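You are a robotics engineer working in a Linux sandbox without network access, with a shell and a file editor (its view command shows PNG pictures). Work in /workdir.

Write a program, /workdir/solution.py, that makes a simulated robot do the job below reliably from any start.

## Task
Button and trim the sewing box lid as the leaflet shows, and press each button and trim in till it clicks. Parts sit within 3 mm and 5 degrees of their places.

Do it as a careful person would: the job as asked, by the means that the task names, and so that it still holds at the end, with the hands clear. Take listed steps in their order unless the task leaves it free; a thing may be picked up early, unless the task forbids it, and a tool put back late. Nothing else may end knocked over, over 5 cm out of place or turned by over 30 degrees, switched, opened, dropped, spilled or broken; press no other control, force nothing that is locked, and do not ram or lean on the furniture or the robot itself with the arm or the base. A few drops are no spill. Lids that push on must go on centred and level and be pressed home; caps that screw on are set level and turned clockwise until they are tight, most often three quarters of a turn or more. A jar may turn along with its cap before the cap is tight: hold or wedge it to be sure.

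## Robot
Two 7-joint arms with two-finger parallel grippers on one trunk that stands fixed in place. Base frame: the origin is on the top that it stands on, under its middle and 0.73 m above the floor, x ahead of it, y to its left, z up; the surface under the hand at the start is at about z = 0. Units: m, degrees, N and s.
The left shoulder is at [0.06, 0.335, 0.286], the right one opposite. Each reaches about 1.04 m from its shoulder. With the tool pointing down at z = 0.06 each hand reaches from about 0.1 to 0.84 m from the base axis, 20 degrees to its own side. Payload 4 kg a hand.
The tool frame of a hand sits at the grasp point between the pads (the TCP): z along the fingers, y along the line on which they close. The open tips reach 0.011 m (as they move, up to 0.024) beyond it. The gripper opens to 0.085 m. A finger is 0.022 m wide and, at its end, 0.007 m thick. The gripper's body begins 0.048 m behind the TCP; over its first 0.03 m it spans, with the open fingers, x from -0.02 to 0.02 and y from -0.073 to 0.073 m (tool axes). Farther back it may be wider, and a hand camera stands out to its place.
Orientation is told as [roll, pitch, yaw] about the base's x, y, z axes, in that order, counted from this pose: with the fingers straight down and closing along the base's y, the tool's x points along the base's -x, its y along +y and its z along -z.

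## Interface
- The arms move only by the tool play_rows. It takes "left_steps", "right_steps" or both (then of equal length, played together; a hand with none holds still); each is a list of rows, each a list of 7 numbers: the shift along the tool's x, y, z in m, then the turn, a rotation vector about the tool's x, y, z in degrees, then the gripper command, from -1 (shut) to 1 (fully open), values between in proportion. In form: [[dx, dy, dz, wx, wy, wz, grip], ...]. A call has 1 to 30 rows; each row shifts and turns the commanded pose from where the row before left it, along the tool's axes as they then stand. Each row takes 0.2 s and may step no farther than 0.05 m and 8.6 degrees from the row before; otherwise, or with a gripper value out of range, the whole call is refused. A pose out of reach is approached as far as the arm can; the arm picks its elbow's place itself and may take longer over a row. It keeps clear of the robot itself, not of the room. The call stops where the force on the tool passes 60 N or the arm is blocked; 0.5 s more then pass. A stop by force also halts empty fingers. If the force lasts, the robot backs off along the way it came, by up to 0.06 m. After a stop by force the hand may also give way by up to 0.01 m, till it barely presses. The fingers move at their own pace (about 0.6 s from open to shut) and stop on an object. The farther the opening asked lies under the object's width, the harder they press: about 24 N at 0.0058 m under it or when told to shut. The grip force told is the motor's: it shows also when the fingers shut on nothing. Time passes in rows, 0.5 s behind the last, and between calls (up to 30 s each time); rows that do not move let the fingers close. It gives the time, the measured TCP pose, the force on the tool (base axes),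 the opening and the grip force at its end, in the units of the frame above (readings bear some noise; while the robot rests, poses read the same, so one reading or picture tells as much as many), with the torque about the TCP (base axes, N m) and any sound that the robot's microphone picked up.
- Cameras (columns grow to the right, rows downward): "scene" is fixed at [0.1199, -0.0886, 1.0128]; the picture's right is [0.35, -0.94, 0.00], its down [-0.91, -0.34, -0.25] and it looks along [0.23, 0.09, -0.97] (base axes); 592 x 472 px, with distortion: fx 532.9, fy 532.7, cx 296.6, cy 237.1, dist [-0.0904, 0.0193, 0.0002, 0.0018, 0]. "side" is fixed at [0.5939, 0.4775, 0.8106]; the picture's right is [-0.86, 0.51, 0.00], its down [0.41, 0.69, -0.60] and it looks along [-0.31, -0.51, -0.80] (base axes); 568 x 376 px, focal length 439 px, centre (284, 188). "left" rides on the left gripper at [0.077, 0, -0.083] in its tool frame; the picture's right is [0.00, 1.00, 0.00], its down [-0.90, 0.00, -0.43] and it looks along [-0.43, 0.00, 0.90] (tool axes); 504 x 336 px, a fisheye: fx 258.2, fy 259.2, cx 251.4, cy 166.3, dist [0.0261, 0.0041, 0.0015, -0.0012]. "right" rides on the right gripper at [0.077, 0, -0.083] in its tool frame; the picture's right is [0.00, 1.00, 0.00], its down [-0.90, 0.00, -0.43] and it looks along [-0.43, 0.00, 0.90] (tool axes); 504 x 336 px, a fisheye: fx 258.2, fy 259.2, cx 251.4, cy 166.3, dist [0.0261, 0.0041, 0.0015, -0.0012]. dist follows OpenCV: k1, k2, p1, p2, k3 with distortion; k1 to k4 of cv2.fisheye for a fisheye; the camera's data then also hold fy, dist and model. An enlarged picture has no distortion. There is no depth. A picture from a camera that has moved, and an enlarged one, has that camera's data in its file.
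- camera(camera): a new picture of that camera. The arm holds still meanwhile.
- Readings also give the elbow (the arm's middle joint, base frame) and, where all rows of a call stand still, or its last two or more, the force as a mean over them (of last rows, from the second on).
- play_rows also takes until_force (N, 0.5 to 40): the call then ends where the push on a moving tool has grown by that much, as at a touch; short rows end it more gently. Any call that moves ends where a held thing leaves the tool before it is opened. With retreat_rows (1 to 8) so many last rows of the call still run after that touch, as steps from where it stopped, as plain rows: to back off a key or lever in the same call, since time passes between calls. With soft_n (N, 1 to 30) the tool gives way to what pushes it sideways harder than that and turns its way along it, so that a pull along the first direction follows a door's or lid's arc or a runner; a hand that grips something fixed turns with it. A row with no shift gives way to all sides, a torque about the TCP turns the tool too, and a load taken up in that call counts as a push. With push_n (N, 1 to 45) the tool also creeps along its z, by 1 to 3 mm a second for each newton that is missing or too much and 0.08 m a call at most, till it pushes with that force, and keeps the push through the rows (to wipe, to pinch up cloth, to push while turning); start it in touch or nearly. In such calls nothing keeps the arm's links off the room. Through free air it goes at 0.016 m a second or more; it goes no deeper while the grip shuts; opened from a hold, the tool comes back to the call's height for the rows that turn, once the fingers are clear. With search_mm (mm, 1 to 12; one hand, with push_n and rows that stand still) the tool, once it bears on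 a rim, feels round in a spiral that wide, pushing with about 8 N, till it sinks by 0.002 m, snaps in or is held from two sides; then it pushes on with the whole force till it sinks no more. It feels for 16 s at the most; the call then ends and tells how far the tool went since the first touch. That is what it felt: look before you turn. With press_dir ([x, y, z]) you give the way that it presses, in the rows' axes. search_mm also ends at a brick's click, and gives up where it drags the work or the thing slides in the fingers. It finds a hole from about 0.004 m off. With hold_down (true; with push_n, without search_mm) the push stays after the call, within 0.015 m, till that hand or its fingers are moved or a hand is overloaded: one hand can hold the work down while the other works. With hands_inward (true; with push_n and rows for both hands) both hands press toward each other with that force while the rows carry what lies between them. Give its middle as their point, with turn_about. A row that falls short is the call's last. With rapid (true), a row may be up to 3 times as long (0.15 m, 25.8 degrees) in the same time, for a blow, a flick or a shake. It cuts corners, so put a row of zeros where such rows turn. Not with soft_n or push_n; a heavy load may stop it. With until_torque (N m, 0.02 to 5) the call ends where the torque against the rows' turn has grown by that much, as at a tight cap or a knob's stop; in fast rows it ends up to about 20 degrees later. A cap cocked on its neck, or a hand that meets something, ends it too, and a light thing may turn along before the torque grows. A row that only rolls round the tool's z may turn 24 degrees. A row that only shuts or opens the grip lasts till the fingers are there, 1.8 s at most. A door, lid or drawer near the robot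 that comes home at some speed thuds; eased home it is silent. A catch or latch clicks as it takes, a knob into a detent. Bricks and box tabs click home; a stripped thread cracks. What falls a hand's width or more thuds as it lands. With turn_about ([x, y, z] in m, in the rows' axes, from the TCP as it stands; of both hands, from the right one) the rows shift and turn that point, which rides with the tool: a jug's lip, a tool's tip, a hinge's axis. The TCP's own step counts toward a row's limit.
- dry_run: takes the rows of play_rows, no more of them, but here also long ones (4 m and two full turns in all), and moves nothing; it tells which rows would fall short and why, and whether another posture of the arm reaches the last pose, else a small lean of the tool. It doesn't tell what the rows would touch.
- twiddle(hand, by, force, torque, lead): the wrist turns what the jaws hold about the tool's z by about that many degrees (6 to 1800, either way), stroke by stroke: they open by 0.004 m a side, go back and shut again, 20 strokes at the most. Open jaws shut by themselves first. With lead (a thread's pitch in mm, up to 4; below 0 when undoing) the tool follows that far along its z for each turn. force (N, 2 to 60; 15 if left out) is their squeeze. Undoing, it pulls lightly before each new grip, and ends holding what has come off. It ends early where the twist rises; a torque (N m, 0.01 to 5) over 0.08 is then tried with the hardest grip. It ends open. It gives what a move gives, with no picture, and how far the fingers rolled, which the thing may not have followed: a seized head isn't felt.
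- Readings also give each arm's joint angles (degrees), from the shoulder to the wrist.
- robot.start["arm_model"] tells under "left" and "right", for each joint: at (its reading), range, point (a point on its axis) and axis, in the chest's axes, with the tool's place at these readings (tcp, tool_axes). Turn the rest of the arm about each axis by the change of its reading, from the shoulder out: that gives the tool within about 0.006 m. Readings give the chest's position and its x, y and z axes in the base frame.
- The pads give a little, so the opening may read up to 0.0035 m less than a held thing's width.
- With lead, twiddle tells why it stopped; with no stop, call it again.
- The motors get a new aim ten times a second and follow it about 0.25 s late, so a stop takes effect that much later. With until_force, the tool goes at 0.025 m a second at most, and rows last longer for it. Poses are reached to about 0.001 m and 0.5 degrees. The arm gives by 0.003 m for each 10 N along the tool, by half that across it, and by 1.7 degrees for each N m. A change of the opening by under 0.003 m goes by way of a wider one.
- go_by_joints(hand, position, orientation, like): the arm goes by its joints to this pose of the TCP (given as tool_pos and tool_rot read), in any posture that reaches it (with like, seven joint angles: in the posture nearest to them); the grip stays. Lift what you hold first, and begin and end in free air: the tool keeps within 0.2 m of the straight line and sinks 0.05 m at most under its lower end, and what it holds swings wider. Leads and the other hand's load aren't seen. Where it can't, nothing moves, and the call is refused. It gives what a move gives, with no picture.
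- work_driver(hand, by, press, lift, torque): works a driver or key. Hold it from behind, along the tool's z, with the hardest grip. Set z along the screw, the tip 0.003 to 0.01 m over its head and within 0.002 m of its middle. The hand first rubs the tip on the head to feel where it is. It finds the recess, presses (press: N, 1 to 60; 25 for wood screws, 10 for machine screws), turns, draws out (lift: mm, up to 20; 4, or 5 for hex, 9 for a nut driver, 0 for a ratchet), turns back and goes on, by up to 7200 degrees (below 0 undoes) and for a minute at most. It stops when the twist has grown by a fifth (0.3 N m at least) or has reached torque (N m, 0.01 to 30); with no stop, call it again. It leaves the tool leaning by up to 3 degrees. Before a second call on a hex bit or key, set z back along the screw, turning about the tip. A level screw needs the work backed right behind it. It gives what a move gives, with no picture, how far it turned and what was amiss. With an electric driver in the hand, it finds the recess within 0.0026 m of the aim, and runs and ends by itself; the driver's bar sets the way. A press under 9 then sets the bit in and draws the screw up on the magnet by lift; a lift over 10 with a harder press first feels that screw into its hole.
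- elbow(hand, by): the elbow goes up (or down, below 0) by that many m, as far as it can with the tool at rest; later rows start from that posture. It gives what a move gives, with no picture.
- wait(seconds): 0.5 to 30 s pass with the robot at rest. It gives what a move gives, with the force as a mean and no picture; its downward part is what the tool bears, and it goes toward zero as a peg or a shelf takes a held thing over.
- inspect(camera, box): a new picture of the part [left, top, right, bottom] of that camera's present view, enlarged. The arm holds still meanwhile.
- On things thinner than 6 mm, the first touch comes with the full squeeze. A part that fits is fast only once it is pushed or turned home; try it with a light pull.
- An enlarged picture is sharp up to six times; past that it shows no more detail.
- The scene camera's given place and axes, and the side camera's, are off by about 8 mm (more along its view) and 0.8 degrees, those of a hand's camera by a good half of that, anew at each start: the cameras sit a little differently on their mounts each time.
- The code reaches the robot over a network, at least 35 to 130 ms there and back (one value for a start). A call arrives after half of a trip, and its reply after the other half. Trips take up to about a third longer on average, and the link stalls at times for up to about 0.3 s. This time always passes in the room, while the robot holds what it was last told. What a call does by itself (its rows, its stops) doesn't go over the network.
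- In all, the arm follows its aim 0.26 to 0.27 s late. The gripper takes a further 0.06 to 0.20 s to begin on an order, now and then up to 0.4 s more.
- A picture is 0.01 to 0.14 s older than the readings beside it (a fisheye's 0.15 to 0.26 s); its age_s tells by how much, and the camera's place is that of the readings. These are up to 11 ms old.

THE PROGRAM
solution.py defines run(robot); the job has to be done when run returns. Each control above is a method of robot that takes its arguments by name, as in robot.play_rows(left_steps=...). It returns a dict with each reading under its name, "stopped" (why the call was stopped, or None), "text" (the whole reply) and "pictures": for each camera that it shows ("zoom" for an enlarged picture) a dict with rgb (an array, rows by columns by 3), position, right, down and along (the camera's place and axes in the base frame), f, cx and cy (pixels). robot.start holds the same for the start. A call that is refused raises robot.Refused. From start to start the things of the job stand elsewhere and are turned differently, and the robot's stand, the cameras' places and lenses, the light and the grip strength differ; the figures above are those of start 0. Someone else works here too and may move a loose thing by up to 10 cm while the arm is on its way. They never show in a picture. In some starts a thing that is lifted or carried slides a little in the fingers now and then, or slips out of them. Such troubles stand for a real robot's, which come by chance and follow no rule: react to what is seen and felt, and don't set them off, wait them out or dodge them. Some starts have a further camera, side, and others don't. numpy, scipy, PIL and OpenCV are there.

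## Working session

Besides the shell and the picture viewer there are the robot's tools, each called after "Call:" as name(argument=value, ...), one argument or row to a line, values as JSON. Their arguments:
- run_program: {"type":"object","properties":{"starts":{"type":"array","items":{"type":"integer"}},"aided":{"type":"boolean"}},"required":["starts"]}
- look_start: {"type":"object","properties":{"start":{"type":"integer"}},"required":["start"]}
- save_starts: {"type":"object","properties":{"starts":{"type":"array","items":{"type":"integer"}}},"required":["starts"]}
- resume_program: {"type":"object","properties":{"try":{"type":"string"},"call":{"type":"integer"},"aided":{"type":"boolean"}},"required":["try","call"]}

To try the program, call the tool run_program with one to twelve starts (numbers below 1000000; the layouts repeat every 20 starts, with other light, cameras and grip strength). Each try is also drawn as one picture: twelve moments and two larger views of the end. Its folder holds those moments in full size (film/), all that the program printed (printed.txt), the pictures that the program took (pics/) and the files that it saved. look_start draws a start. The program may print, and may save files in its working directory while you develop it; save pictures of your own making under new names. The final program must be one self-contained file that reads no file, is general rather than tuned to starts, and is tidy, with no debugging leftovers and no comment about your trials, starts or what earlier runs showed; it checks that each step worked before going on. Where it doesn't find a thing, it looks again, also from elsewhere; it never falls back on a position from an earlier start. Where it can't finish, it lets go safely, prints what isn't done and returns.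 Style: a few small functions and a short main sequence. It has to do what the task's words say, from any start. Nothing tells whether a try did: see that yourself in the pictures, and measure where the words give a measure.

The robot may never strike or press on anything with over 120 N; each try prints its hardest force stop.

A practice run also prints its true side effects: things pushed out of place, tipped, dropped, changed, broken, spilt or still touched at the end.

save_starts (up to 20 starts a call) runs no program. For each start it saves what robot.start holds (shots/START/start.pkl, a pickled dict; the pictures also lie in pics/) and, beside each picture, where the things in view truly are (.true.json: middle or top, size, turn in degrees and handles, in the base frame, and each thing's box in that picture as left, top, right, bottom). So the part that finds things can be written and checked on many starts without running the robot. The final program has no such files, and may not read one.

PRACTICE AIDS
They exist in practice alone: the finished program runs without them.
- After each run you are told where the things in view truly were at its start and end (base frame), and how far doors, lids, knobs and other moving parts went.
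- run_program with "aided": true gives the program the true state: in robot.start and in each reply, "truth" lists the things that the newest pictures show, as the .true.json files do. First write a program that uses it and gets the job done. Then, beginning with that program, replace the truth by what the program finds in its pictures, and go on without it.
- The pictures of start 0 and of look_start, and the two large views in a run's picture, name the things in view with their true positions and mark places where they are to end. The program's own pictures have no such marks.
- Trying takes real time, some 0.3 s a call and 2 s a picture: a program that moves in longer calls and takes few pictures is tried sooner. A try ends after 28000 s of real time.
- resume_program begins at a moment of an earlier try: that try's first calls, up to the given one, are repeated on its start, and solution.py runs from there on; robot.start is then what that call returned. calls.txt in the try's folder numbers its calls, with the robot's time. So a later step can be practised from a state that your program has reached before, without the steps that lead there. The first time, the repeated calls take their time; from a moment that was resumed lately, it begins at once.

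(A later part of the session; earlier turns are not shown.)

```bash
cd /workdir; cat src/a_geometry.py src/b_parts.py src/c_picture.py src/d_lid.py
```

```text
"""Buttons and trims the sewing box lid in the leaflet's order.

Each part is found by colour, measured by its outline in three hand-camera
pictures, picked up, turned pins down if need be, set into its holes by feel
and pressed till it clicks. A step that fails is taken up from a fresh look.

Poses are 4 x 4 matrices in the base frame. A part's frame sits in the middle
of its underside, with z along its pins and, for a trim, x along its length.
"""
import itertools
from contextlib import suppress
from functools import cache

import cv2
import numpy as np
from numpy.linalg import inv, norm
from scipy import ndimage
from scipy.optimize import least_squares
from scipy.signal import fftconvolve
from scipy.spatial import ConvexHull
from scipy.spatial.transform import Rotation

MM = 0.001
X, Y, Z = np.eye(3)
DOWN = np.diag([-1.0, 1.0, -1.0, 1.0])


class Setback(Exception):
    """A step did not work; the job goes on from a fresh look."""


class NotFound(Setback):
    """A closer look does not show the part."""


class Blocked(Setback):
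    """An arm cannot get to a pose."""


class Bumped(Setback):
    """An arm met something on its way through the air."""


# ---------------------------------------------------------------- geometry

def unit(v):
    return v / np.maximum(norm(v, axis=-1, keepdims=True), 1e-12)


def angle(a, b):
    return np.degrees(np.arccos(np.clip(unit(a) @ unit(b), -1, 1)))


def shift(v):
    pose = np.eye(4)
    pose[:len(v), 3] = v
    return pose


def turn(degrees):
    """The rotation by a rotation vector in degrees."""
    pose = np.eye(4)
    pose[:3, :3] = cv2.Rodrigues(np.radians(degrees))[0]
    return pose


def swing(a, b):
    """The shortest rotation that takes direction a to b."""
    return turn(unit(np.cross(a, b)) * angle(a, b))


def about(point, rotation):
    return shift(point) @ rotation @ shift(-point)


def facing(point, eye):
    """A pose at the point whose z looks at the eye."""
    return shift(point) @ swing(Z, eye - point + 1e-6 * X)


def rotvec(pose):
    return Rotation.from_matrix(pose[:3, :3]).as_rotvec(degrees=True)


def roll_pitch_yaw(pose):
    yaw = yaw_of(pose[:, 0])
    rest = turn(-Z * yaw) @ pose
    return np.array([yaw_of([rest[1, 1], -rest[1, 2]]), yaw_of([rest[0, 0], -rest[2, 0]]), yaw])


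def flat(x, y, yaw):
    return shift([x, y]) @ turn(Z * yaw)


def apply(pose, points):
    return points @ pose[:3, :3].T + pose[:3, 3]


def heading(degrees):
    return turn(Z * degrees)[:3, 0]


def slant(azimuth, degrees):
    """The direction that leans by so many degrees from straight up toward the azimuth."""
    return turn(heading(azimuth + 90) * degrees)[:3, 2]


def yaw_of(direction):
    return np.degrees(np.arctan2(direction[1], direction[0]))


def grid(xs, ys, zs):
    """All combinations of coordinates given in mm, as points in m."""
    return np.array(list(itertools.product(xs, ys, zs)), float) * MM


def rings(profile, count):
    """Points on circles about z, each given as (radius, z) in mm."""
    around = np.linspace(0, 2 * np.pi, count, endpoint=False)
    return np.array([(r * np.cos(a), r * np.sin(a), z) for r, z in profile for a in around]) * MM


def cheapest_first(options):
    """The options whose cost, their first item, is finite."""
    return sorted((option for option in options if option[0] < np.inf), key=lambda option: option[0])


def solid(points):
    return np.unique(ConvexHull(points).equations.round(6), axis=0)


def clearances(points, solids):
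    """How far each of the points keeps from the convex solids."""
    return np.min([(s[:, :3] @ points.T + s[:, 3:]).max(0) for s in solids], 0)


def clearance(points, solids):
    return clearances(points, solids).min()


def is_hidden(point, eye, solids, margin):
    """Whether the line of sight, which widens to the margin at the eye, meets one of the solids."""
    return any(clearances(np.linspace(point, eye, 100), solids) < margin * np.sqrt(np.linspace(0, 1, 100)))


# ---------------------------------------------------------------- the kit

FRAME = np.array([260, 190, 26]) * MM
PAD = np.array([206, 136, 34.5]) * MM
DIMPLE = 8 * MM  # how far the pad keeps from a seated button
NAIL_PITCH = 11.3 * MM


class Kind:
    """A kind of part: a convex body, its pins, and marks whose outlines show in pictures."""

    def __init__(self, name, body, tips, marks):
        self.name, self.body, self.tips = name, body, tips
        self.size, self.extremes = np.ptp(body, axis=0), np.vstack([body, tips])
        self.is_button = len(tips) == 1
        self.least_match = 0.16 if self.is_button else 0.07
        pin = rings([(1.9, -tips[0, 2] / MM), (1.9, -2), (1, 0)], 8)
        self.marks = marks + [pin + tip for tip in tips]

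    def middle(self, pose):
        return apply(pose, -Z * self.size[2] / 2)


def button(colour):
    profile = [(9.8, 0), (10.8, -1.2), (10.8, -9.3), (8.2, -11.6), (3.5, -13)]
    creases = [rings([(10.7, -1)], 32), rings([(10.6, -9.3)], 32)]
    return Kind(f"{colour} button", rings(profile, 32), grid([0], [0], [14]), creases)


def trim(name, half, pin, pitch):
    faces = [grid([-half, half], [-7, 7], [z]) for z in (0, -10)]
    heads = [rings([(4.3, -10.2)], 12) + X * i * pitch * MM for i in (-5, 0, 5)]
    return Kind(f"{name} trim", np.vstack(faces), grid([-pin, pin], [0], [9]), faces + heads)


YELLOW, CREAM = button("yellow"), button("cream")
LONG, SHORT = trim("long", 123, 92, 11.58), trim("short", 73.8, 50, 11.08)


class Seat:
    """The place of one part, in the lid's frame."""

    def __init__(self, kind, x, y, yaw=0):
        self.kind, self.done = kind, False
        self.pose = shift(np.array([x, y, 28 if kind.is_button else 26]) * MM) @ turn(Z * yaw) @ DOWN
        self.holes = apply(self.pose, kind.tips * [1, 1, 0])

    def covers(self, points, margin):
        return (abs(apply(inv(self.pose), points)) < self.kind.size / 2 + margin)[..., :2].all(-1)


def lid_heights(seats, points, margin):
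    """How high the lid, with the parts that are in it, stands within the margin of points given in its frame."""
    on_pad, on_frame = ((abs(points[:, :2]) < size / 2 + margin).all(1) for size in (PAD[:2], FRAME[:2]))
    heights = np.select([on_pad, on_frame], [PAD[2], FRAME[2]])
    for seat in seats if on_frame.any() else ():
        if seat.kind.is_button:
            heights[seat.covers(points, DIMPLE - margin)] = seat.pose[2, 3]
        if seat.done:
            heights[seat.covers(points, margin)] = seat.pose[2, 3] + seat.kind.size[2]
    return heights


def leaflet_steps():
    """Yellow buttons in the inner eyelets, cream ones in the corners, then the long and the short trims."""
    return [[Seat(YELLOW, x, y) for x, y in ((0, -42), (0, 42), (-35, 0), (35, 0))],
            [Seat(CREAM, x, y) for x in (-70, 70) for y in (-42, 42)],
            [Seat(LONG, 0, y) for y in (-83, 83)],
            [Seat(SHORT, x, 0, 90) for x in (-118, 118)]]


# ---------------------------------------------------------------- pictures

def shades(rgb):
    """Log brightness and the log ratios R/G and G/B, which shadows leave as they are."""
    r, g, b = cv2.split(np.log(cv2.GaussianBlur(np.float32(rgb), (0, 0), 1) + 3))
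    return np.dstack([(r + g) / 2, r - g, g - b])


def ramp(image, zero, one):
    return np.float32(np.clip((image - zero) / (one - zero), 0, 1))


class Picture:
    def __init__(self, data):
        self.rgb = data["rgb"]
        self.pose = shift(data["position"])
        self.pose[:3, :3] = np.column_stack([data["right"], data["down"], data["along"]])
        self.focal = np.array([data["f"], data.get("fy", data["f"])])
        self.centre = np.array([data["cx"], data["cy"]]) - 0.5
        self.model, self.dist = data.get("model"), data.get("dist")
        tints, self.cast = shades(self.rgb[::3, ::3]).reshape(-1, 3) * [0, 1, 1], np.zeros(3)
        for spread in (0.2, 0.12, 0.08):
            self.cast = np.median([self.cast, *tints[norm(tints - self.cast, axis=1) < spread][::5]], 0)

    @property
    def eye(self):
        return self.pose[:3, 3]

    def project(self, points):
        q = (points - self.eye) @ self.pose[:3, :3]
        xy = q[..., :2] / np.maximum(q[..., 2:], 1e-3)
        r = np.maximum(norm(xy, axis=-1, keepdims=True), 1e-9)
        if self.model:
            t = np.arctan(r) if self.model == "fisheye" else r
            xy = xy * t / r * (1 + self.dist[0] * t ** 2 + self.dist[1] * t ** 4)
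        return xy * self.focal + self.centre


class Camera:
    """Whoever knows better where the camera is corrects view.pose; enlarged pictures follow it."""

    def __init__(self, robot, name):
        self.robot, self.name = robot, name
        self.view = Picture(robot.camera(camera=name)["pictures"][name])
        self.casts = [self.view.cast]

    def zoom(self, point, radius):
        """An enlarged picture of what lies within radius of the point."""
        rim = apply(facing(point, self.view.eye), rings([(radius / MM, 0)], 16))
        pixels = np.clip(self.view.project(rim), 0, self.view.rgb.shape[1::-1])
        if np.ptp(pixels, axis=0).min() < 12:
            raise Setback(f"the {self.name} camera does not see that place")
        box = [int(v) for v in (*pixels.min(0), *pixels.max(0))]
        picture = Picture(self.robot.inspect(camera=self.name, box=box)["pictures"]["zoom"])
        self.casts.append(picture.cast)
        usual = np.median(self.casts, 0)  # a picture with little grey in it misjudges its colour cast
        picture.pose, picture.cast = self.view.pose, np.clip(picture.cast, usual - 0.05, usual + 0.05)
        return picture


class Patch:
    """A square of a picture, redrawn true to scale in the xy plane of a pose."""

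    def __init__(self, picture, pose, reach, step):
        self.eye, self.pose, self.step, self.middle = picture.eye, pose, step, round(reach / step)
        self.points = self.place(np.dstack(np.meshgrid(*[np.arange(2 * self.middle + 1)] * 2)))
        pixels = np.float32(picture.project(self.points))
        self.seen = ((pixels > 0) & (pixels + 1 < picture.rgb.shape[1::-1])).all(-1)
        rgb = cv2.remap(np.float32(picture.rgb), pixels, None, cv2.INTER_LINEAR, None, cv2.BORDER_REPLICATE)
        self.light, self.red, self.yellow = cv2.split(np.float32(shades(rgb) - picture.cast))

    def place(self, pixels):
        return ((pixels - self.middle) * self.step) @ self.pose[:3, :2].T + self.pose[:3, 3]

    def pixels(self, points):
        eye, points = apply(inv(self.pose), self.eye), apply(inv(self.pose), points)
        return (eye + (points - eye) * eye[2] / (eye[2] - points[..., 2:]))[..., :2] / self.step + self.middle

    def disc(self, radius):
        ticks = np.arange(-int(radius / self.step), int(radius / self.step) + 1)
        return np.uint8(np.hypot(ticks, ticks[:, None]) < radius / self.step)

    def spots(self, mask, radius):
        """For each pixel, how well the mask there makes a lone disc, up to 1."""
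        inner, outer = self.disc(radius), self.disc(1.5 * radius)
        within, around = (cv2.filter2D(np.float32(mask * self.seen), -1, np.float32(d)) for d in (inner, outer))
        return within / inner.sum() - (around - within) / (outer.sum() - inner.sum())

    def peak(self, image):
        weights = np.maximum(image - 0.7 * image.max(), 0) + 1e-12
        return np.tensordot(weights, self.points) / weights.sum()

    def rectangles(self, mask):
        """Pose, length, width and filled share of the rectangle round each region."""
        for contour in cv2.findContours(np.uint8(mask & self.seen), cv2.RETR_EXTERNAL, cv2.CHAIN_APPROX_SIMPLE)[0]:
            middle, (a, b), yaw = cv2.minAreaRect(contour)
            if min(a, b) > 3:
                pose = shift(self.place(np.array(middle))) @ turn(Z * (yaw + 90 * (b > a)))
                yield pose, max(a, b) * self.step, min(a, b) * self.step, cv2.contourArea(contour) / (a * b)

    def edges(self):
        """Complex numbers: up to 1 in size on any clear edge, at twice the angle of its normal."""
        slopes = [weight * (cv2.Sobel(channel, cv2.CV_32F, 1, 0) + 1j * cv2.Sobel(channel, cv2.CV_32F, 0, 1))
                  for weight, channel in ((1, self.light), (4, self.red), (4, self.yellow))]
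        strongest = ndimage.maximum_filter(sum(abs(s) ** 2 for s in slopes), 7)
        return sum(s ** 2 for s in slopes) / (strongest + 0.1) * self.seen

    def circles(self, radius):
        """For each pixel, how clearly an edge runs round it at that radius."""
        ticks = np.arange(-int(1.3 * radius / self.step), int(1.3 * radius / self.step) + 1)
        offsets = ticks + 1j * ticks[:, None]
        ring = np.exp(-(abs(offsets) - radius / self.step) ** 2 / 1.5)
        return fftconvolve(self.edges(), ring / ring.sum() * np.exp(-2j * np.angle(offsets)), "same").real


# ---------------------------------------------------------------- the lid in pictures

def find_pad(picture, around):
    """A rough pose of the lid, from its teal pad."""
    patch = Patch(picture, shift([*around[:2], 30 * MM]), 0.5, 1.5 * MM)
    teal = cv2.morphologyEx(cv2.medianBlur(np.uint8(patch.red < -0.35), 5), cv2.MORPH_CLOSE, patch.disc(14 * MM))
    for pose, length, width, filled in patch.rectangles(teal):
        if abs(length - PAD[0]) < 18 * MM and abs(width - PAD[1]) < 14 * MM and filled > 0.75:
            return flat(*pose[:2, 3], yaw_of(pose[:, 0]) % 180)
    raise Setback("the lid is not in view")


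def find_holes(picture, lid, seats):
    """Each open hole as its place on the lid and its line of sight in the camera's axes."""
    for seat in seats:
        radius = 7.5 * MM if seat.kind.is_button else 3.6 * MM
        for hole in seat.holes:
            patch = Patch(picture, lid @ shift(hole), radius + 6 * MM, 0.3 * MM)
            brass, dark = ramp(patch.red, -0.5, -0.1), ramp(np.median(patch.light) - patch.light, 0.05, 0.35)
            score = patch.spots(brass if seat.kind.is_button else dark, radius)
            found = patch.peak(score)
            if score.max() > 0.55 and norm(found - patch.pose[:3, 3]) < 6 * MM:
                yield hole, apply(inv(picture.pose), found)


def fit_lid(pictures, around, seats):
    """The lid's pose and, from several pictures, the error of their camera's mount."""
    rough = [find_pad(picture, around) for picture in pictures]
    found = [(p.pose, *hole) for p, lid in zip(pictures, rough) for hole in find_holes(p, lid, seats)]
    if len(found) < max(2 * len(pictures), 2):
        raise Setback("the lid's holes are not in view")
    cameras, holes, sights = map(np.array, zip(*found))

    def poses(x):
        return rough[-1] @ flat(x[0] * MM, x[1] * MM, x[2]), shift(x[3:6] * MM) @ turn(x[6:])

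    def misses(x):
        lid, error = poses(x)
        seen = ((inv(cameras @ error) @ lid) @ np.c_[holes, np.ones(len(holes))][..., None])[:, :3, 0]
        return np.r_[np.cross(seen, unit(sights)).ravel() / MM, x[3:] * (0.01 if len(pictures) > 1 else 1000)]

    fit = least_squares(misses, np.zeros(9), loss="soft_l1", f_scale=0.2)
    if np.median(abs(fit.fun[:-6])) > 0.5:
        raise Setback("the lid's holes do not agree")
    return poses(fit.x)


def find_leaflet(picture, lid):
    """The leaflet's stand, its neighbour, the wall and the sill as solids, from the two big drawings of the lid."""
    patch = Patch(picture, shift([*lid[:2, 3], 60 * MM]), 0.6, 2 * MM)
    drawings = [(length * width, pose[:3, 3]) for pose, length, width, _ in patch.rectangles(patch.red < -0.25)
                if 0.07 < length < 0.17 and width > 0.025]
    for (_, a), (_, b) in itertools.combinations(sorted(drawings, key=lambda drawing: -drawing[0]), 2):
        if abs(norm(b - a) - 0.152) < 0.012:
            right, left = sorted([a, b], key=lambda middle: middle[1])
            stand = flat(*right[:2], yaw_of(left - right) - 87.5) @ shift([-35 * MM, 125 * MM])
            wedges = [np.vstack([grid([0, 193], ends, [0]), grid([152], ends, [267])])
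                      for ends in ([-213, 213], [420, 900])]
            wall, sill = grid([215, 400], [-900, 900], [0, 900]), grid([150, 400], [-900, 900], [160, 215])
            return [solid(apply(stand, shape)) for shape in (*wedges, wall, sill)]
    raise Setback("the leaflet is not in view")
```

```bash
cd /workdir && cat src/e_find.py src/f_arm.py
```

```text
# ---------------------------------------------------------------- parts in pictures

def greyness(patch):
    return ramp(np.hypot(patch.red - 0.03, patch.yellow - 0.04), 0.2, 0.13) * patch.seen


def coloured(patch, kind):
    """From 0 to 1, how well each pixel has the colour of that kind of part."""
    if kind is YELLOW:
        return ramp(patch.yellow - patch.red, 0.2, 0.35) * ramp(patch.red, 0, 0.1)
    if kind is CREAM:
        return greyness(patch)
    vivid = ramp(patch.red + patch.yellow / 2, 0.5, 0.72)
    under_glare = 0.6 * ramp(patch.red - patch.yellow / 2, 0.15, 0.23)
    return np.maximum(vivid, under_glare) * ramp(patch.yellow - patch.red / 4, -0.03, 0.03)


def button_sightings(patch, kind):
    """For each pixel, how much a disc of the button's colour, or else its round outline, is centred there."""
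    mask = coloured(patch, kind)
    outlines = 1.5 * patch.circles(10.7 * MM) * ndimage.uniform_filter(mask, round(14 * MM / patch.step))
    if kind is CREAM:  # a little lighter and warmer than the grey table round it
        tone, blur = patch.light + 2 * (patch.red + patch.yellow), 15 * MM / patch.step
        table = ndimage.gaussian_filter(tone * mask, blur) / (ndimage.gaussian_filter(mask, blur) + 1e-6)
        mask = mask * ramp(tone - table, 0.03, 0.2)
    return np.maximum(patch.spots(mask, 10.5 * MM), outlines), np.zeros(mask.shape)


def trim_sightings(patch, kind):
    """For each pixel, how well a bar or a row of nails of the trim's size is centred there, and at which yaw."""
    def moved(image, distance, axis):
        return np.roll(image, round(distance / patch.step), axis)

    mask, length, scores = coloured(patch, kind) * patch.seen, kind.size[0], []
    window = [round(side / patch.step) | 1 for side in (7 * MM, 2 * NAIL_PITCH)]
    rhythm = np.exp(2j * np.pi * np.arange(len(mask), dtype=np.float32) * patch.step / NAIL_PITCH)
    for yaw in range(0, 180, 2):
        upright = cv2.getRotationMatrix2D((patch.middle, patch.middle), yaw, 1)
        band, gold = (cv2.warpAffine(image, upright, mask.shape) for image in (mask, patch.yellow / 2 - patch.red))
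        band, nails = (abs(ndimage.uniform_filter(image, window)) for image in (band, gold * rhythm))
        flanks = [moved(band, side * 14 * MM, 0) for side in (-1, 1)]
        ridge = band - 0.65 * np.minimum(*flanks) - 0.35 * np.maximum(*flanks)
        ridge += np.minimum(0.45 * ramp(nails, 0.01, 0.04), 2 * band)
        along = [moved(ridge, d, 1) for d in np.linspace(-1, 1, 9) * (length / 2 - 12 * MM)]
        beyond = [moved(ridge, side * (length / 2 + 14 * MM), 1) for side in (-1, 1)]
        score = np.mean(along, 0) - np.std(along, 0) - np.max(beyond, 0).clip(0)
        scores.append(cv2.warpAffine(score, upright, mask.shape, flags=cv2.WARP_INVERSE_MAP))
    return np.max(scores, 0), 2.0 * np.argmax(scores, 0)


def sightings(picture, kind, around, reach):
    """(score, rough pose of its middle) for whatever looks like such a part, the best first."""
    patch = Patch(picture, shift(around), reach + kind.size[0] / 2, 1 * MM if kind.is_button else 1.5 * MM)
    scores, yaws = (button_sightings if kind.is_button else trim_sightings)(patch, kind)
    found = []
    while scores.max() > 0.3:
        best = np.unravel_index(scores.argmax(), scores.shape)
        found.append((scores[best], shift(patch.points[best]) @ turn(Z * yaws[best]) @ DOWN))
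        scores[(abs(apply(inv(found[-1][1]), patch.points)) < kind.size / 2 + 6 * MM).all(-1)] = 0
    return found


class Outline:
    """The edges in one picture, to be matched with a part's outline."""

    def __init__(self, picture, kind, middle):
        self.kind = kind
        self.patch = Patch(picture, facing(middle, picture.eye), kind.size[0] / 2 + 35 * MM,
                           0.3 * MM if kind.is_button else 0.45 * MM)
        self.edges, self.colour = self.patch.edges(), ramp(coloured(self.patch, kind), -0.3, 0.6)

    def trace(self, corners):
        """Points round a convex shape's silhouette, their pixels and their outward normals."""
        corners = corners[cv2.convexHull(np.float32(self.patch.pixels(corners)), returnPoints=False)[:, 0]]
        following = np.roll(corners, -1, 0)
        sides = (self.patch.pixels(following) - self.patch.pixels(corners)) @ [1, 1j]
        counts = np.r_[0, np.cumsum((abs(sides) * self.patch.step / (2 * MM)) ** 0.7)]
        side, share = np.divmod(np.interp(np.arange(0.5, counts[-1]), counts, range(len(counts))), 1)
        side = side.astype(int)
        points = corners[side] + (following - corners)[side] * share[:, None]
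        return points, self.patch.pixels(points) @ [1, 1j], -1j * sides[side] / abs(sides[side])

    def visible(self, pose):
        """The traces of the body and of the marks that it does not hide."""
        traces = [self.trace(apply(pose, self.kind.body))]
        _, rim, outward = traces[0]
        from_below = (self.patch.eye - pose[:3, 3]) @ pose[:3, 2] > 0
        for mark in self.kind.marks:
            trace = self.trace(apply(pose, mark))
            outside = ((trace[1][:, None] - rim) / outward).real.max(1)
            shown = (abs(outside) if from_below == (mark[0, 2] > -5 * MM) else outside) > 2
            traces.append([part[shown] for part in trace])
        return *map(np.concatenate, zip(*traces)), len(rim)

    def match(self, pose, reach):
        """For each outline point: how a twist moves it, how far off its edge is and how clear that is."""
        def read(image, pixels):
            return ndimage.map_coordinates(image, [pixels.imag, pixels.real], order=1)

        points, pixels, normals, rim = self.visible(pose)
        offsets = np.linspace(-2, 2, 25) * reach
        probes = pixels[:, None] + normals[:, None] * offsets / self.patch.step
        clear = (read(self.edges, probes) / normals[:, None] ** 2).real * np.exp(-(offsets / reach) ** 2 / 2)
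        clear[:rim] *= read(self.colour, (probes - 3 * normals[:, None])[:rim])
        across = np.array([(self.patch.pixels(points + axis * self.patch.step) @ [1, 1j] - pixels) / normals
                           for axis in (X, Y, Z)]).real.T
        moves = np.c_[across, np.cross(points - self.kind.middle(pose), across)]
        return moves, offsets[clear.argmax(1)], clear.max(1).clip(0)


def refine(outlines, pose, reaches):
    """Draws the pose to the edges near its outlines; returns how well they match, and the pose."""
    kind = outlines[0].kind
    for reach in np.array(reaches) * MM:
        moves, offsets, clear = map(np.concatenate, zip(*(outline.match(pose, reach) for outline in outlines)))
        twist = np.zeros(6)
        for _ in range(3):
            weighted = moves.T * clear / (1 + ((offsets - moves @ twist) * 2 / reach) ** 2)
            twist = np.linalg.solve(weighted @ moves + np.diag([0.1] * 3 + [1e-5] * 3), weighted @ offsets)
        pose = shift(twist[:3]) @ about(kind.middle(pose), turn(np.degrees(twist[3:]))) @ pose
    match = (clear - 0.25).sum() * MM / kind.size[:2].sum() / len(outlines)
    pierces_table = apply(pose, kind.extremes)[:, 2].min() < -3.5 * MM
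    return match - pierces_table * kind.least_match, pose


def ways_to_lie(kind, finely):
    """Turns and shifts of a part about its middle."""
    if kind.is_button:
        return [turn(heading(azimuth) * lean) for lean in range(0, 181, 45)
                for azimuth in range(0, 360, 45 if lean % 180 else 360)]
    if finely:
        return [shift(X * along * MM) @ turn(X * roll) for along in range(-12, 13, 6) for roll in range(0, 360, 45)]
    return [turn(Y * pitch) @ turn(X * roll) for pitch in range(-27, 28, 9) for roll in range(0, 360, 90)]


def fit_part(pictures, kind, sighting):
    """The best match and its pose, of all ways to lie along the first picture's line of sight."""
    eye, middle = pictures[0].eye, sighting[:3, 3]
    outlines = [Outline(picture, kind, middle) for picture in pictures]
    underside = shift(Z * kind.size[2] / 2)
    seeds = [shift((eye - middle) * (z - middle[2]) / (eye - middle)[2]) @ sighting for z in np.arange(7, 58, 8) * MM]
    for finely in (False, True):
        fits = [(0, seed @ way @ underside) for seed in seeds for way in ways_to_lie(kind, finely)]
        for reaches, kept in (((4, 3, 2), 14), ((2, 1.5, 1, 1, 0.7), 4), ((0.7, 0.5, 0.5, 0.5, 0.4), 2)):
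            fits = sorted((refine(outlines, pose, reaches) for _, pose in fits), key=lambda fit: -fit[0])[:kept]
        seeds = [pose @ inv(underside) for _, pose in fits]
    return fits[0]


# ---------------------------------------------------------------- arms

SHOULDER = np.array([0.06, 0.335, 0.286])
UPPER_ARM, FOREARM, WRIST = 0.4208, 0.3143, 0.3095
FULL_OPENING = 85 * MM
TIP = 24 * MM  # how far the fingertips reach beyond the TCP
CRUISE = 0.33  # a height at which the hand clears the leaflets
PARKED = np.array([-40, 5, 0, 100, 0, 75])
FINGERTIP = grid(np.linspace(-11, 11, 5), [0, 7], [24, 20])
FINGER = np.vstack([
    FINGERTIP, grid([-11, 0, 11], [0, 7], range(16, -9, -4)),
    grid([-8, 0, 8], [13], [17, 5, -7]), grid([-17, 0, 17], [0, 15, 31], [-16, -30])])
HAND_BODY = np.vstack([
    grid([-20, 0, 20], [-68, -45, 45, 68], [-55, -76]),
    grid([-55, -40], [-16, 0, 16], [-78, -98, -117]),
    grid([66], [-16, 16], [-90]), grid([89], [-16, 0, 16], [-80]), grid([99], [-16, 0, 16], [-102]),
    grid([50, 80], [-45, 0, 45], [-138, -160]),
    rings([(39, z) for z in range(-98, -220, -30)] + [(48, z) for z in range(-240, -350, -35)], 12)])
TRUNK = [solid(rings([(50, 0), (50, 60)], 12)),
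         solid(grid([-120, 80], [-29, 29], [82, 108])),
         solid(np.vstack([grid([-20, 20], [-20, 20], [60]), grid([-140, -80], [-20, 20], [700])])),
         *(solid(rings([(55, 0), (55, 340)], 12) + SHOULDER * [1, side, 0]) for side in (1, -1))]


def finger_points(opening):
    one = FINGER + Y * opening / 2
    return np.vstack([one, one * [1, -1, 1]])


class Arm:
    """One arm with its gripper and camera."""

    def __init__(self, robot, name, obstacles):
        self.robot, self.name, self.obstacles = robot, name, obstacles
        self.mirror = np.diag([1.0, 1.0 if name == "left" else -1.0, 1.0, 1.0])
        self.opening = FULL_OPENING
        self.kind, self.hold = None, None  # what it holds, and that part's pose in the tool frame
        self.clicks = 0  # parts heard snapping home during its moves, less those heard popping out
        self.rest()
        self.camera = Camera(robot, name)
        self.mount = inv(self.pose) @ self.camera.view.pose

    def read(self, reply):
        name = self.name
        self.pose = shift(reply[f"{name}_tool_pos"])
        self.pose[:3, :3] = Rotation.from_euler("xyz", reply[f"{name}_tool_rot"], degrees=True).as_matrix()
        self.pose = self.pose @ DOWN
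        self.joints = np.array(reply[f"{name}_joint angles"])
        self.width = reply[f"{name}_gripper_width"]
        heard = str(reply.get("heard"))
        self.clicks += heard.count("snap") - heard.count("pop")
        if self.kind and self.width < 1.5 * MM:
            lost, self.kind = self.kind, None
            raise Setback(f"the {lost.name} slipped out of the fingers")
        return reply["stopped"]

    def rest(self):
        self.read(self.robot.wait(seconds=0.5))

    def posture(self, pose):
        """Joint angles for the pose with the elbow up, or None if out of reach."""
        pose = self.mirror @ pose @ self.mirror
        wrist = apply(pose, -WRIST * Z) - SHOULDER
        span = norm(wrist)
        if not 0.27 < span < 0.715:
            return None
        azimuth = np.degrees(np.arctan2(wrist[1], wrist[0]))
        lift = np.degrees(np.arccos((UPPER_ARM ** 2 + span ** 2 - FOREARM ** 2) / (2 * UPPER_ARM * span)))
        bend = np.degrees(np.arccos((span ** 2 - UPPER_ARM ** 2 - FOREARM ** 2) / (2 * UPPER_ARM * FOREARM)))
        lean = angle(wrist, Z) - lift
        hand = (turn(Z * azimuth) @ turn(Y * (lean + bend))).T @ pose
        roll = (np.degrees(np.arctan2(hand[1, 2], hand[0, 2])) + 180) % 360 - 180
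        if abs(roll) > 125:
            roll -= 180 * np.sign(roll)
        hand = turn(-Z * roll) @ hand
        pitch = np.degrees(np.arctan2(hand[0, 2], hand[2, 2]))
        spin = np.degrees(np.arctan2(-hand[1, 0], -hand[1, 1]))
        if abs(azimuth) > 110 or abs(pitch) > 110 or abs(spin) > 165:
            return None
        return np.array([-azimuth, lean, 0, bend, roll, pitch, spin])

    def pose_at(self, joints):
        a, b, c, d, e, f, g = joints
        chain = (shift(SHOULDER) @ turn(-Z * a) @ turn(Y * b) @ turn(Z * c) @ shift(UPPER_ARM * Z) @ turn(Y * d)
                 @ turn(Z * e) @ shift(FOREARM * Z) @ turn(Y * f) @ turn(Z * (g - 180)) @ shift(WRIST * Z))
        return self.mirror @ chain @ self.mirror

    def effort(self, *poses):
        """Degrees that the busiest joint turns on the way to any of the poses."""
        return max(np.inf if q is None else abs(q - self.joints).max() for q in map(self.posture, poses))

    def room(self, pose):
        """Free space round the hand and its load, above all that lies on the table."""
        load = [apply(self.hold, self.kind.extremes)] if self.kind else []
        points = apply(pose, np.vstack([HAND_BODY, finger_points(self.width), *load]))
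        return min(clearance(points, self.obstacles), points[:, 2].min() - 45 * MM)

    def is_clear(self, start, goal):
        ends = min(self.room(self.pose_at(start)), self.room(self.pose_at(goal)), 25 * MM)
        return all(self.room(self.pose_at(q)) > ends - 4 * MM for q in np.linspace(start, goal, 25))

    def by_joints(self, joints):
        """Goes to the posture; a wide swing that the robot refuses is made in two halves."""
        pose, halfway = self.pose_at(joints), (self.joints + joints) / 2
        angles = roll_pitch_yaw(pose @ DOWN)
        try:
            stopped = self.read(self.robot.go_by_joints(
                hand=self.name, position=pose[:3, 3].tolist(), orientation=angles.tolist(), like=joints.tolist()))
        except self.robot.Refused as refusal:
            if abs(joints - self.joints).max() < 60:
                raise Blocked(str(refusal)) from refusal
            self.by_joints(halfway)
            self.by_joints(joints)
        else:
            if stopped:
                raise Bumped(stopped)

    def travel(self, pose):
        """Goes to the pose through free air, by way of higher places if need be."""
        def detours(end):
            inward, up = X * (np.clip(end[0, 3], 0.22, 0.42) - end[0, 3]), Z * (CRUISE - end[2, 3])
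            ways = [], [0.05 * Z], [0.05 * Z + inward], [up], [-0.08 * end[:3, 2]], [inward, inward + up]
            return [[shift(step) @ end for step in steps] for steps in ways]

        hub = self.pose_at([30, *PARKED[1:], np.clip(self.joints[6], -160, 160)])
        routes = [a + via + b[::-1] + [pose] for via in ([], [hub]) for a in detours(self.pose) for b in detours(pose)]
        for route in sorted(routes, key=len):
            postures = [self.joints] + [self.posture(p) for p in route]
            if all(q is not None for q in postures) and all(map(self.is_clear, postures, postures[1:])):
                for joints in postures[1:]:
                    self.by_joints(joints)
                return
        raise Blocked("there is no free way")

    @property
    def is_parked(self):
        return np.abs(PARKED - self.joints[:6]).max() < 20

    def park(self):
        if not self.is_parked:
            self.travel(self.pose_at([*PARKED, np.clip(self.joints[6], -60, 60)]))

    @property
    def grip_order(self):
        return float(min(2 * self.opening / FULL_OPENING - 1, 1))

    def play(self, steps, **options):
        rows = [[*map(float, step), self.grip_order] for step in steps]
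        return self.read(self.robot.play_rows(**{f"{self.name}_steps": rows}, **options))

    def line(self, pose, step=20 * MM, **options):
        """Moves straight to the pose; returns why it stopped early, if it did."""
        change = inv(self.pose) @ pose
        way, spin = change[:3, 3], rotvec(change)
        count = int(min(max(norm(way) / step, norm(spin) / 6), 27)) + 1
        steps = [[*apply(turn(-spin * i / count), way / count), *(spin / count)] for i in range(count)]
        return self.play(steps + [[0] * 6] * 2, **options)

    def check_reach(self, pose):
        """Asks the robot whether the straight way to the pose is within reach and clear of its own body."""
        change = inv(self.pose) @ pose
        row = [*change[:3, 3].tolist(), *rotvec(change).tolist(), self.grip_order]
        if "every row is in reach" not in self.robot.dry_run(**{f"{self.name}_steps": [row]})["text"]:
            raise Blocked("the place is out of reach")

    def settle(self, pose, **options):
        """Moves straight to the pose and corrects what the arm misses."""
        for _ in range(4):
            stopped = self.line(pose, **options)
            if stopped or norm((self.pose - pose)[:3, 3]) < 0.7 * MM:
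                return stopped
        return None

    def rise(self, height=105 * MM):
        """Lifts the hand straight up, or slanting back along the fingers where something hangs over it."""
        lift = height - self.pose[2, 3]
        if lift > 0:
            poses = [shift(way / way[2] * lift) @ self.pose for way in (Z, Z - self.pose[:3, 2])]
            self.line(max(poses, key=lambda pose: min(self.room(pose), 10 * MM)), step=10 * MM)

    def jaws(self, opening):
        self.opening = opening
        self.play([[0] * 6])

    @property
    def eye(self):
        return apply(self.pose, self.mount[:3, 3])

    def zoom(self, point, radius):
        self.rest()
        self.camera.view.pose = self.pose @ self.mount
        return self.camera.zoom(point, radius)

    def viewpoints(self, point, radius, direction, distances, yaws=range(0, 360, 15)):
        """For each distance a few poses, as upright as can be, from which the camera sees past the fingers."""
        def viewpoint(distance, yaw):
            spread, upright = min(np.degrees(np.arctan(radius / distance)), 23), turn(Z * yaw) @ DOWN
            x, y, z = sight = apply(upright.T, -direction)
            ahead = np.clip(np.degrees(np.arctan2(-x, z)), spread - 10.5, 35.5 - spread)
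            aside = np.clip(np.degrees(np.arcsin(y)), spread - 40, 40 - spread)
            attitude = upright @ swing(apply(turn(-Y * ahead) @ turn(-X * aside), Z), sight)
            return shift(point + direction * distance) @ attitude @ shift(-self.mount[:3, 3])

        found = []
        for distance in distances:
            if not is_hidden(point, point + direction * distance, self.obstacles, 25 * MM):
                poses = cheapest_first((self.effort(pose), pose) for pose in (viewpoint(distance, yaw) for yaw in yaws))
                found += [pose for _, pose in poses if self.room(pose) > 25 * MM][:3]
        return found

    def look(self, point, radius, *where):
        """A picture of the point from one of its viewpoints, or None if the arm can't get there."""
        for pose in self.viewpoints(point, radius, *where):
            with suppress(Blocked):
                self.travel(pose)
                return self.zoom(point, radius)
        return None
```

```bash
cd /workdir && cat src/g_bench.py src/m_main.py
```

```text
# ---------------------------------------------------------------- looking about

WORKPLACE = 0.62  # what lies farther from the lid belongs to other jobs


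class Bench:
    """The robot and what it knows of its workplace."""

    def __init__(self, robot, seats):
        self.seats, self.lid, self.obstacles = seats, None, list(TRUNK)
        self.arms = [Arm(robot, name, self.obstacles) for name in ("left", "right")]
        self.scene = Camera(robot, "scene")
        self.false_leads = []  # places where a closer look showed no part
        self.misses = []  # pairs of a part's pose and a pose that was aimed at in vain

    def other(self, arm):
        return self.arms[arm is self.arms[0]]

    @property
    def clicks(self):
        return sum(arm.clicks for arm in self.arms)

    def open_seats(self):
        return [seat for seat in self.seats if not seat.done]

    def misses_at(self, part):
        return sum(norm((miss - part)[:2, 3]) < 40 * MM for miss, _ in self.misses)

    def arms_for(self, point):
        """The arms, first the one that works best at the point."""
        return sorted(self.arms, key=lambda arm: abs(norm((point - apply(arm.mirror, SHOULDER))[:2]) - 0.42))

    def look_down(self, point, radius, distances):
        """The arm that gets a picture of the point from as straight above as can be, and that picture."""
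        directions = [Z] + [slant(azimuth, lean) for lean in (18, 35) for azimuth in range(0, 360, 45)]
        for direction, arm in itertools.product(directions, self.arms_for(point)):
            if arm.viewpoints(point, radius, direction, distances):
                self.other(arm).park()
                if picture := arm.look(point, radius, direction, distances):
                    return arm, picture
        raise NotFound("no hand gets a view of that place")

    def park(self):
        for arm in self.arms:
            with suppress(Setback):
                arm.park()

    def scene_views(self):
        self.park()
        for place in grid([360], [-100, -350, 150], [20]):
            yield self.scene.zoom(place, 0.32), place, 0.32

    def hand_views(self):
        for y, x in itertools.product(range(400, -700, -200), (120, 335, 550)):
            place = np.array([x, y, 20]) * MM
            with suppress(Setback):
                yield self.look_down(place + 0.1 * Z, 0.18, (0.32, 0.26))[1], place, 0.19

    def seek_lid(self):
        for picture, place, _ in itertools.chain(self.scene_views(), self.hand_views()):
            with suppress(Setback):
                return find_pad(picture, place)
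        raise Setback("the lid is nowhere to be seen")

    def seek_leaflet(self):
        """Adds the leaflet to the obstacles; returns the arm that saw it, and the picture."""
        for arm, aside, lean in itertools.product(reversed(self.arms), (-0.06, 0.1, -0.2), (30, 15)):
            self.other(arm).park()
            picture = arm.look(self.lid[:3, 3] + [0.2, aside, 0.06], 0.25, slant(180, lean), (0.45, 0.52))
            if picture:
                with suppress(Setback):
                    self.obstacles += find_leaflet(picture, self.lid)
                    return arm, picture
        raise Setback("the leaflet is nowhere to be seen")

    def get_ready(self):
        """Finds the lid and the leaflet, and sets all cameras right on the lid."""
        for arm in self.arms:
            arm.rise(CRUISE)
        self.lid = self.seek_lid()
        scout, leaflet = self.seek_leaflet()
        viewpoint = scout.pose
        for arm in (scout, self.other(scout)):
            self.measure_lid(arm, calibrate=True)
        leaflet.pose = viewpoint @ scout.mount
        with suppress(Setback):
            self.obstacles[:] = TRUNK + find_leaflet(leaflet, self.lid)
        self.park()
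        with suppress(Setback):
            seen = find_pad(self.scene.zoom(self.lid[:3, 3], 0.22), self.lid[:3, 3])
            self.scene.view.pose = self.lid @ inv(seen) @ self.scene.view.pose

    def measure_lid(self, arm, calibrate=False):
        """Measures the lid's pose with an empty hand; to calibrate, also where that hand's camera sits."""
        side = arm.mirror[1, 1]
        for attempt in range(3):
            views = [(slant(120 * attempt, 10 * attempt), range(0, 360, 15))]
            if calibrate:
                views = [(slant(azimuth * side, lean), np.array([-15, 0, 15]) + yaw * side) for azimuth, lean, yaw in
                         ((0, 0, 0), (90, 18, 0), (200, 18, 90), (270, 18, 180), (90, 15, 180))]
            self.other(arm).park()
            middle = self.lid[:3, 3] + 27 * MM * Z
            pictures = [arm.look(middle, 0.16, direction, (0.36 - 0.09 * (i % 2), 0.32, 0.41), yaws)
                        for i, (direction, yaws) in enumerate(views)]
            with suppress(Setback):
                self.lid, error = fit_lid([p for p in pictures if p], middle, self.open_seats())
                arm.mount = arm.mount @ error
                return
            self.lid = self.seek_lid()
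        raise Setback("the lid cannot be measured")

    def check_lid(self):
        with suppress(Setback):
            self.measure_lid(self.arms_for(self.lid[:3, 3])[0])

    def sees_hole(self, arm, seat):
        """Whether the seat's hole that is nearest to the arm's camera is where it should be."""
        hole = min(apply(self.lid, seat.holes), key=lambda place: norm(place - arm.eye))
        picture = arm.zoom(hole, 30 * MM)
        seen = [apply(picture.pose, sight) for _, sight in find_holes(picture, self.lid, [seat])]
        return any(norm(place - hole) < 1.8 * MM for place in seen)

    def loose_parts(self, kind, picture, around, reach):
        """Sightings other than drawings, fingers and seated parts; eyelets, false leads and far ones count less."""
        found = []
        screens = self.obstacles + [solid(apply(arm.pose, finger_points(arm.width))) for arm in self.arms]
        for score, pose in sightings(picture, kind, around, reach):
            place = pose[:3, 3]
            sight = apply(inv(self.lid), place + (picture.eye - place) * 14 * MM / (picture.eye - place)[2])
            seats = [seat for seat in self.seats if seat.covers(sight, 2 * MM)]
            is_seated = any(seat.done and seat.kind.is_button == kind.is_button and
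                            (kind.is_button or abs(inv(self.lid @ seat.pose) @ pose)[0, 0] > 0.99) for seat in seats)
            doubts = sum(norm((place - lead)[:2]) < 25 * MM for lead in self.false_leads)
            doubts += kind is YELLOW and any(seats)
            if norm(sight) < WORKPLACE and not is_seated and not is_hidden(place, picture.eye, screens, 8 * MM):
                found.append((score * 0.78 ** doubts - 0.4 * max(norm(sight) - 0.35, 0), pose))
        return found

    def survey(self, kind):
        """Places where such parts seem to lie, the likeliest first."""
        self.check_lid()
        leads, places = [], []
        for views in (self.scene_views(), self.hand_views()):
            leads += [(score, pose[:3, 3]) for view in views for score, pose in self.loose_parts(kind, *view)]
            leads.sort(key=lambda lead: -lead[0])
            if leads and leads[0][0] > (0.5 if kind.is_button else 0.35) + 0.03 * len(self.false_leads):
                break
        for score, place in leads:
            if score > leads[0][0] - 0.2 and all(norm(place - known) > 20 * MM for known in places):
                places.append(place)
        return places

    def spot(self, kind, place):
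        """The arm that looks down on the part at or near the place, its picture, and the sighting."""
        for _ in range(3):
            place = np.array([*place[:2], 20 * MM])
            arm, overview = self.look_down(place, 0.13 + kind.size[0] / 6, (0.3 + kind.size[0] / 4, 0.42))
            found = self.loose_parts(kind, overview, place, 0.12)
            if not found:
                raise NotFound(f"there is no {kind.name} at that place")
            _, sighting = max(found, key=lambda f: f[0] - 3 * norm(f[1][:3, 3] - place))
            if norm(sighting[:3, 3] - place) < 30 * MM:
                break
            place = sighting[:3, 3]
        return arm, overview, sighting

    def examine(self, kind, place):
        """The pose of the part at or near the place, and the ground round it."""
        arm, overview, sighting = self.spot(kind, place)
        place, radius = sighting[:3, 3], kind.size[0] / 2 + 25 * MM
        pictures, taken = [arm.zoom(place, radius)], []
        first = yaw_of(-place if kind.is_button else sighting[:, 0]) + 20 * (len(self.false_leads) % 3)
        for lean, aside in itertools.product((32, 20), (90, -90, 45, -45, 135, -135, 0, 180)):
            direction = slant(first + aside, lean)
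            is_new = angle(direction, overview.eye - place) > 15 and all(angle(direction, d) > 35 for d in taken)
            if is_new and len(taken) < 2:
                picture = arm.look(place, radius, direction, np.array([0.24, 0.3, 0.38]) + kind.size[0] / 3)
                if picture:
                    pictures.append(picture)
                    taken.append(direction)
        match, pose = fit_part(pictures, kind, sighting)
        if not taken or match < kind.least_match or any(seat.done for seat in self.seats_holding(kind, pose)):
            raise NotFound(f"what lies there is no loose {kind.name}")
        return levelled(kind, pose), Ground(overview, place, apply(pose, kind.body))

    def seats_holding(self, kind, pose):
        """The seat, if any, whose holes have all the pins of a part in this pose."""
        tips = apply(inv(self.lid) @ pose, kind.tips)
        return [seat for seat in self.seats
                if norm(tips[:, None] - apply(seat.pose, seat.kind.tips), axis=-1).min(1).max() < 4.5 * MM]


def levelled(kind, pose):
    """The pose with its y level, and without a lean that is too small to be told from noise."""
    if kind.is_button:
        axis = min([pose[:3, 2], Z, -Z], key=lambda a: angle(a, pose[:3, 2]) + 4.5 * any(a[:2]))
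        attitude = turn(Z * yaw_of(axis)) @ turn(Y * angle(axis, Z))
    else:
        roll = (np.degrees(np.arctan2(pose[2, 1], pose[2, 2])) + 45) % 90 - 45
        attitude = shift(-pose[:3, 3]) @ pose @ turn(-X * roll * (abs(roll) < 12))
    return shift(kind.middle(pose)) @ attitude @ shift(Z * kind.size[2] / 2)


class Ground:
    """How high things may stand round a place, judged by their colours from above."""

    def __init__(self, picture, place, ignored=None):
        self.patch = patch = Patch(picture, shift([*place[:2], 12 * MM]), 0.2, 1 * MM)
        wood = np.hypot(patch.red - 0.23, patch.yellow - 0.33) < 0.12
        heights = np.select([~patch.seen, greyness(patch) > 0.5, wood], [36, 0, 20], 36).astype(np.uint8)
        heights[cv2.dilate(np.uint8(button_sightings(patch, CREAM)[0] > 0.55), patch.disc(10 * MM)) > 0] = 36
        if ignored is not None:
            outline = cv2.convexHull(np.int32(patch.pixels(ignored).round()))
            cv2.polylines(cv2.fillConvexPoly(heights, outline, 0), [outline], True, 0, 4)
        heights = cv2.dilate(cv2.medianBlur(heights, 5), patch.disc(2.5 * MM))
        self.chances = {top * MM: ndimage.gaussian_filter(np.float32(heights == top), 3) for top in (20, 36)}

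    def risk(self, points):
        """About the depth in cm to which the points may dip into things."""
        columns, rows = ((points - self.patch.pose[:3, 3])[:, :2] / self.patch.step + self.patch.middle).T
        depths = sum(ndimage.map_coordinates(chance, [rows, columns], order=1, cval=0.5) * (top - points[:, 2]).clip(0)
                     for top, chance in self.chances.items())
        return np.sort(depths)[-6:].mean() / (10 * MM)


# ---------------------------------------------------------------- the job

def fit(bench, kind, place):
    """Takes the part at or near the place, turns it pins down, puts it in and presses it home."""
    for _ in range(6):
        part, ground = bench.examine(kind, place)
        clicks = bench.clicks
        for seat in bench.seats_holding(kind, part):
            if seat.kind is kind:
                return press_home(bench, go_over(bench, seat), seat, clicks)
        missed_twice = bench.misses_at(part) % 3 == 2
        arm = None if missed_twice else pick(bench, kind, part, ground)
        if arm is None:
            place = drag(bench, kind, part, ground)
            continue
        if lean_of(arm.hold) > (125 if kind.is_button else MAX_LEAN):
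            arm = hand_over(bench, arm)
        if lean_of(arm.hold) < MAX_LEAN:
            return press_home(bench, arm, insert(bench, arm), clicks)
        place = lay_down(bench, arm)
    raise Setback(f"the {kind.name} cannot be taken the right way up")


def do_step(bench, step):
    """Fits all parts of one step of the leaflet."""
    kind, places, setbacks = step[0].kind, [], 0
    bench.false_leads, bench.misses = [], []
    while wanted := sum(not seat.done for seat in step):
        places = places or bench.survey(kind)[:wanted + len(bench.false_leads) // 2]
        if not places or setbacks > 24:
            raise Setback(f"no further {kind.name} could be fitted")
        place = places.pop(0)
        try:
            fit(bench, kind, place)
        except Setback as setback:
            print(f"Looking again: {setback}.")
            setbacks += 9 if isinstance(setback, Bumped) else 1
            free_hands(bench)
            if isinstance(setback, NotFound) or setbacks % 5 == 0:
                bench.false_leads.append(place)
            else:
                places = [apply(arm.pose, TIP * Z) for arm in bench.arms if not arm.is_parked][:1]
                bench.check_lid()


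def press_again(bench, clicks):
    """As long as a click is missing, as after a part has popped out, presses the fitted parts once more."""
    for seat in reversed(bench.seats):
        if seat.done and bench.clicks < clicks:
            bench.check_lid()
            with suppress(Setback):
                press_home(bench, go_over(bench, seat), seat, bench.clicks)


def run(robot):
    steps = leaflet_steps()
    bench = Bench(robot, [seat for step in steps for seat in step])
    try:
        bench.get_ready()
        for step in steps:
            clicks = bench.clicks + len(step)
            do_step(bench, step)
            press_again(bench, clicks)
    except (Setback, robot.Refused) as trouble:
        print(f"Stopped: {trouble}.")
        free_hands(bench)
    bench.park()
    missing = [seat.kind.name for seat in bench.open_seats()]
    print(f"Not done: {', '.join(missing)}." if missing else "All buttons and trims are pressed home.")
```

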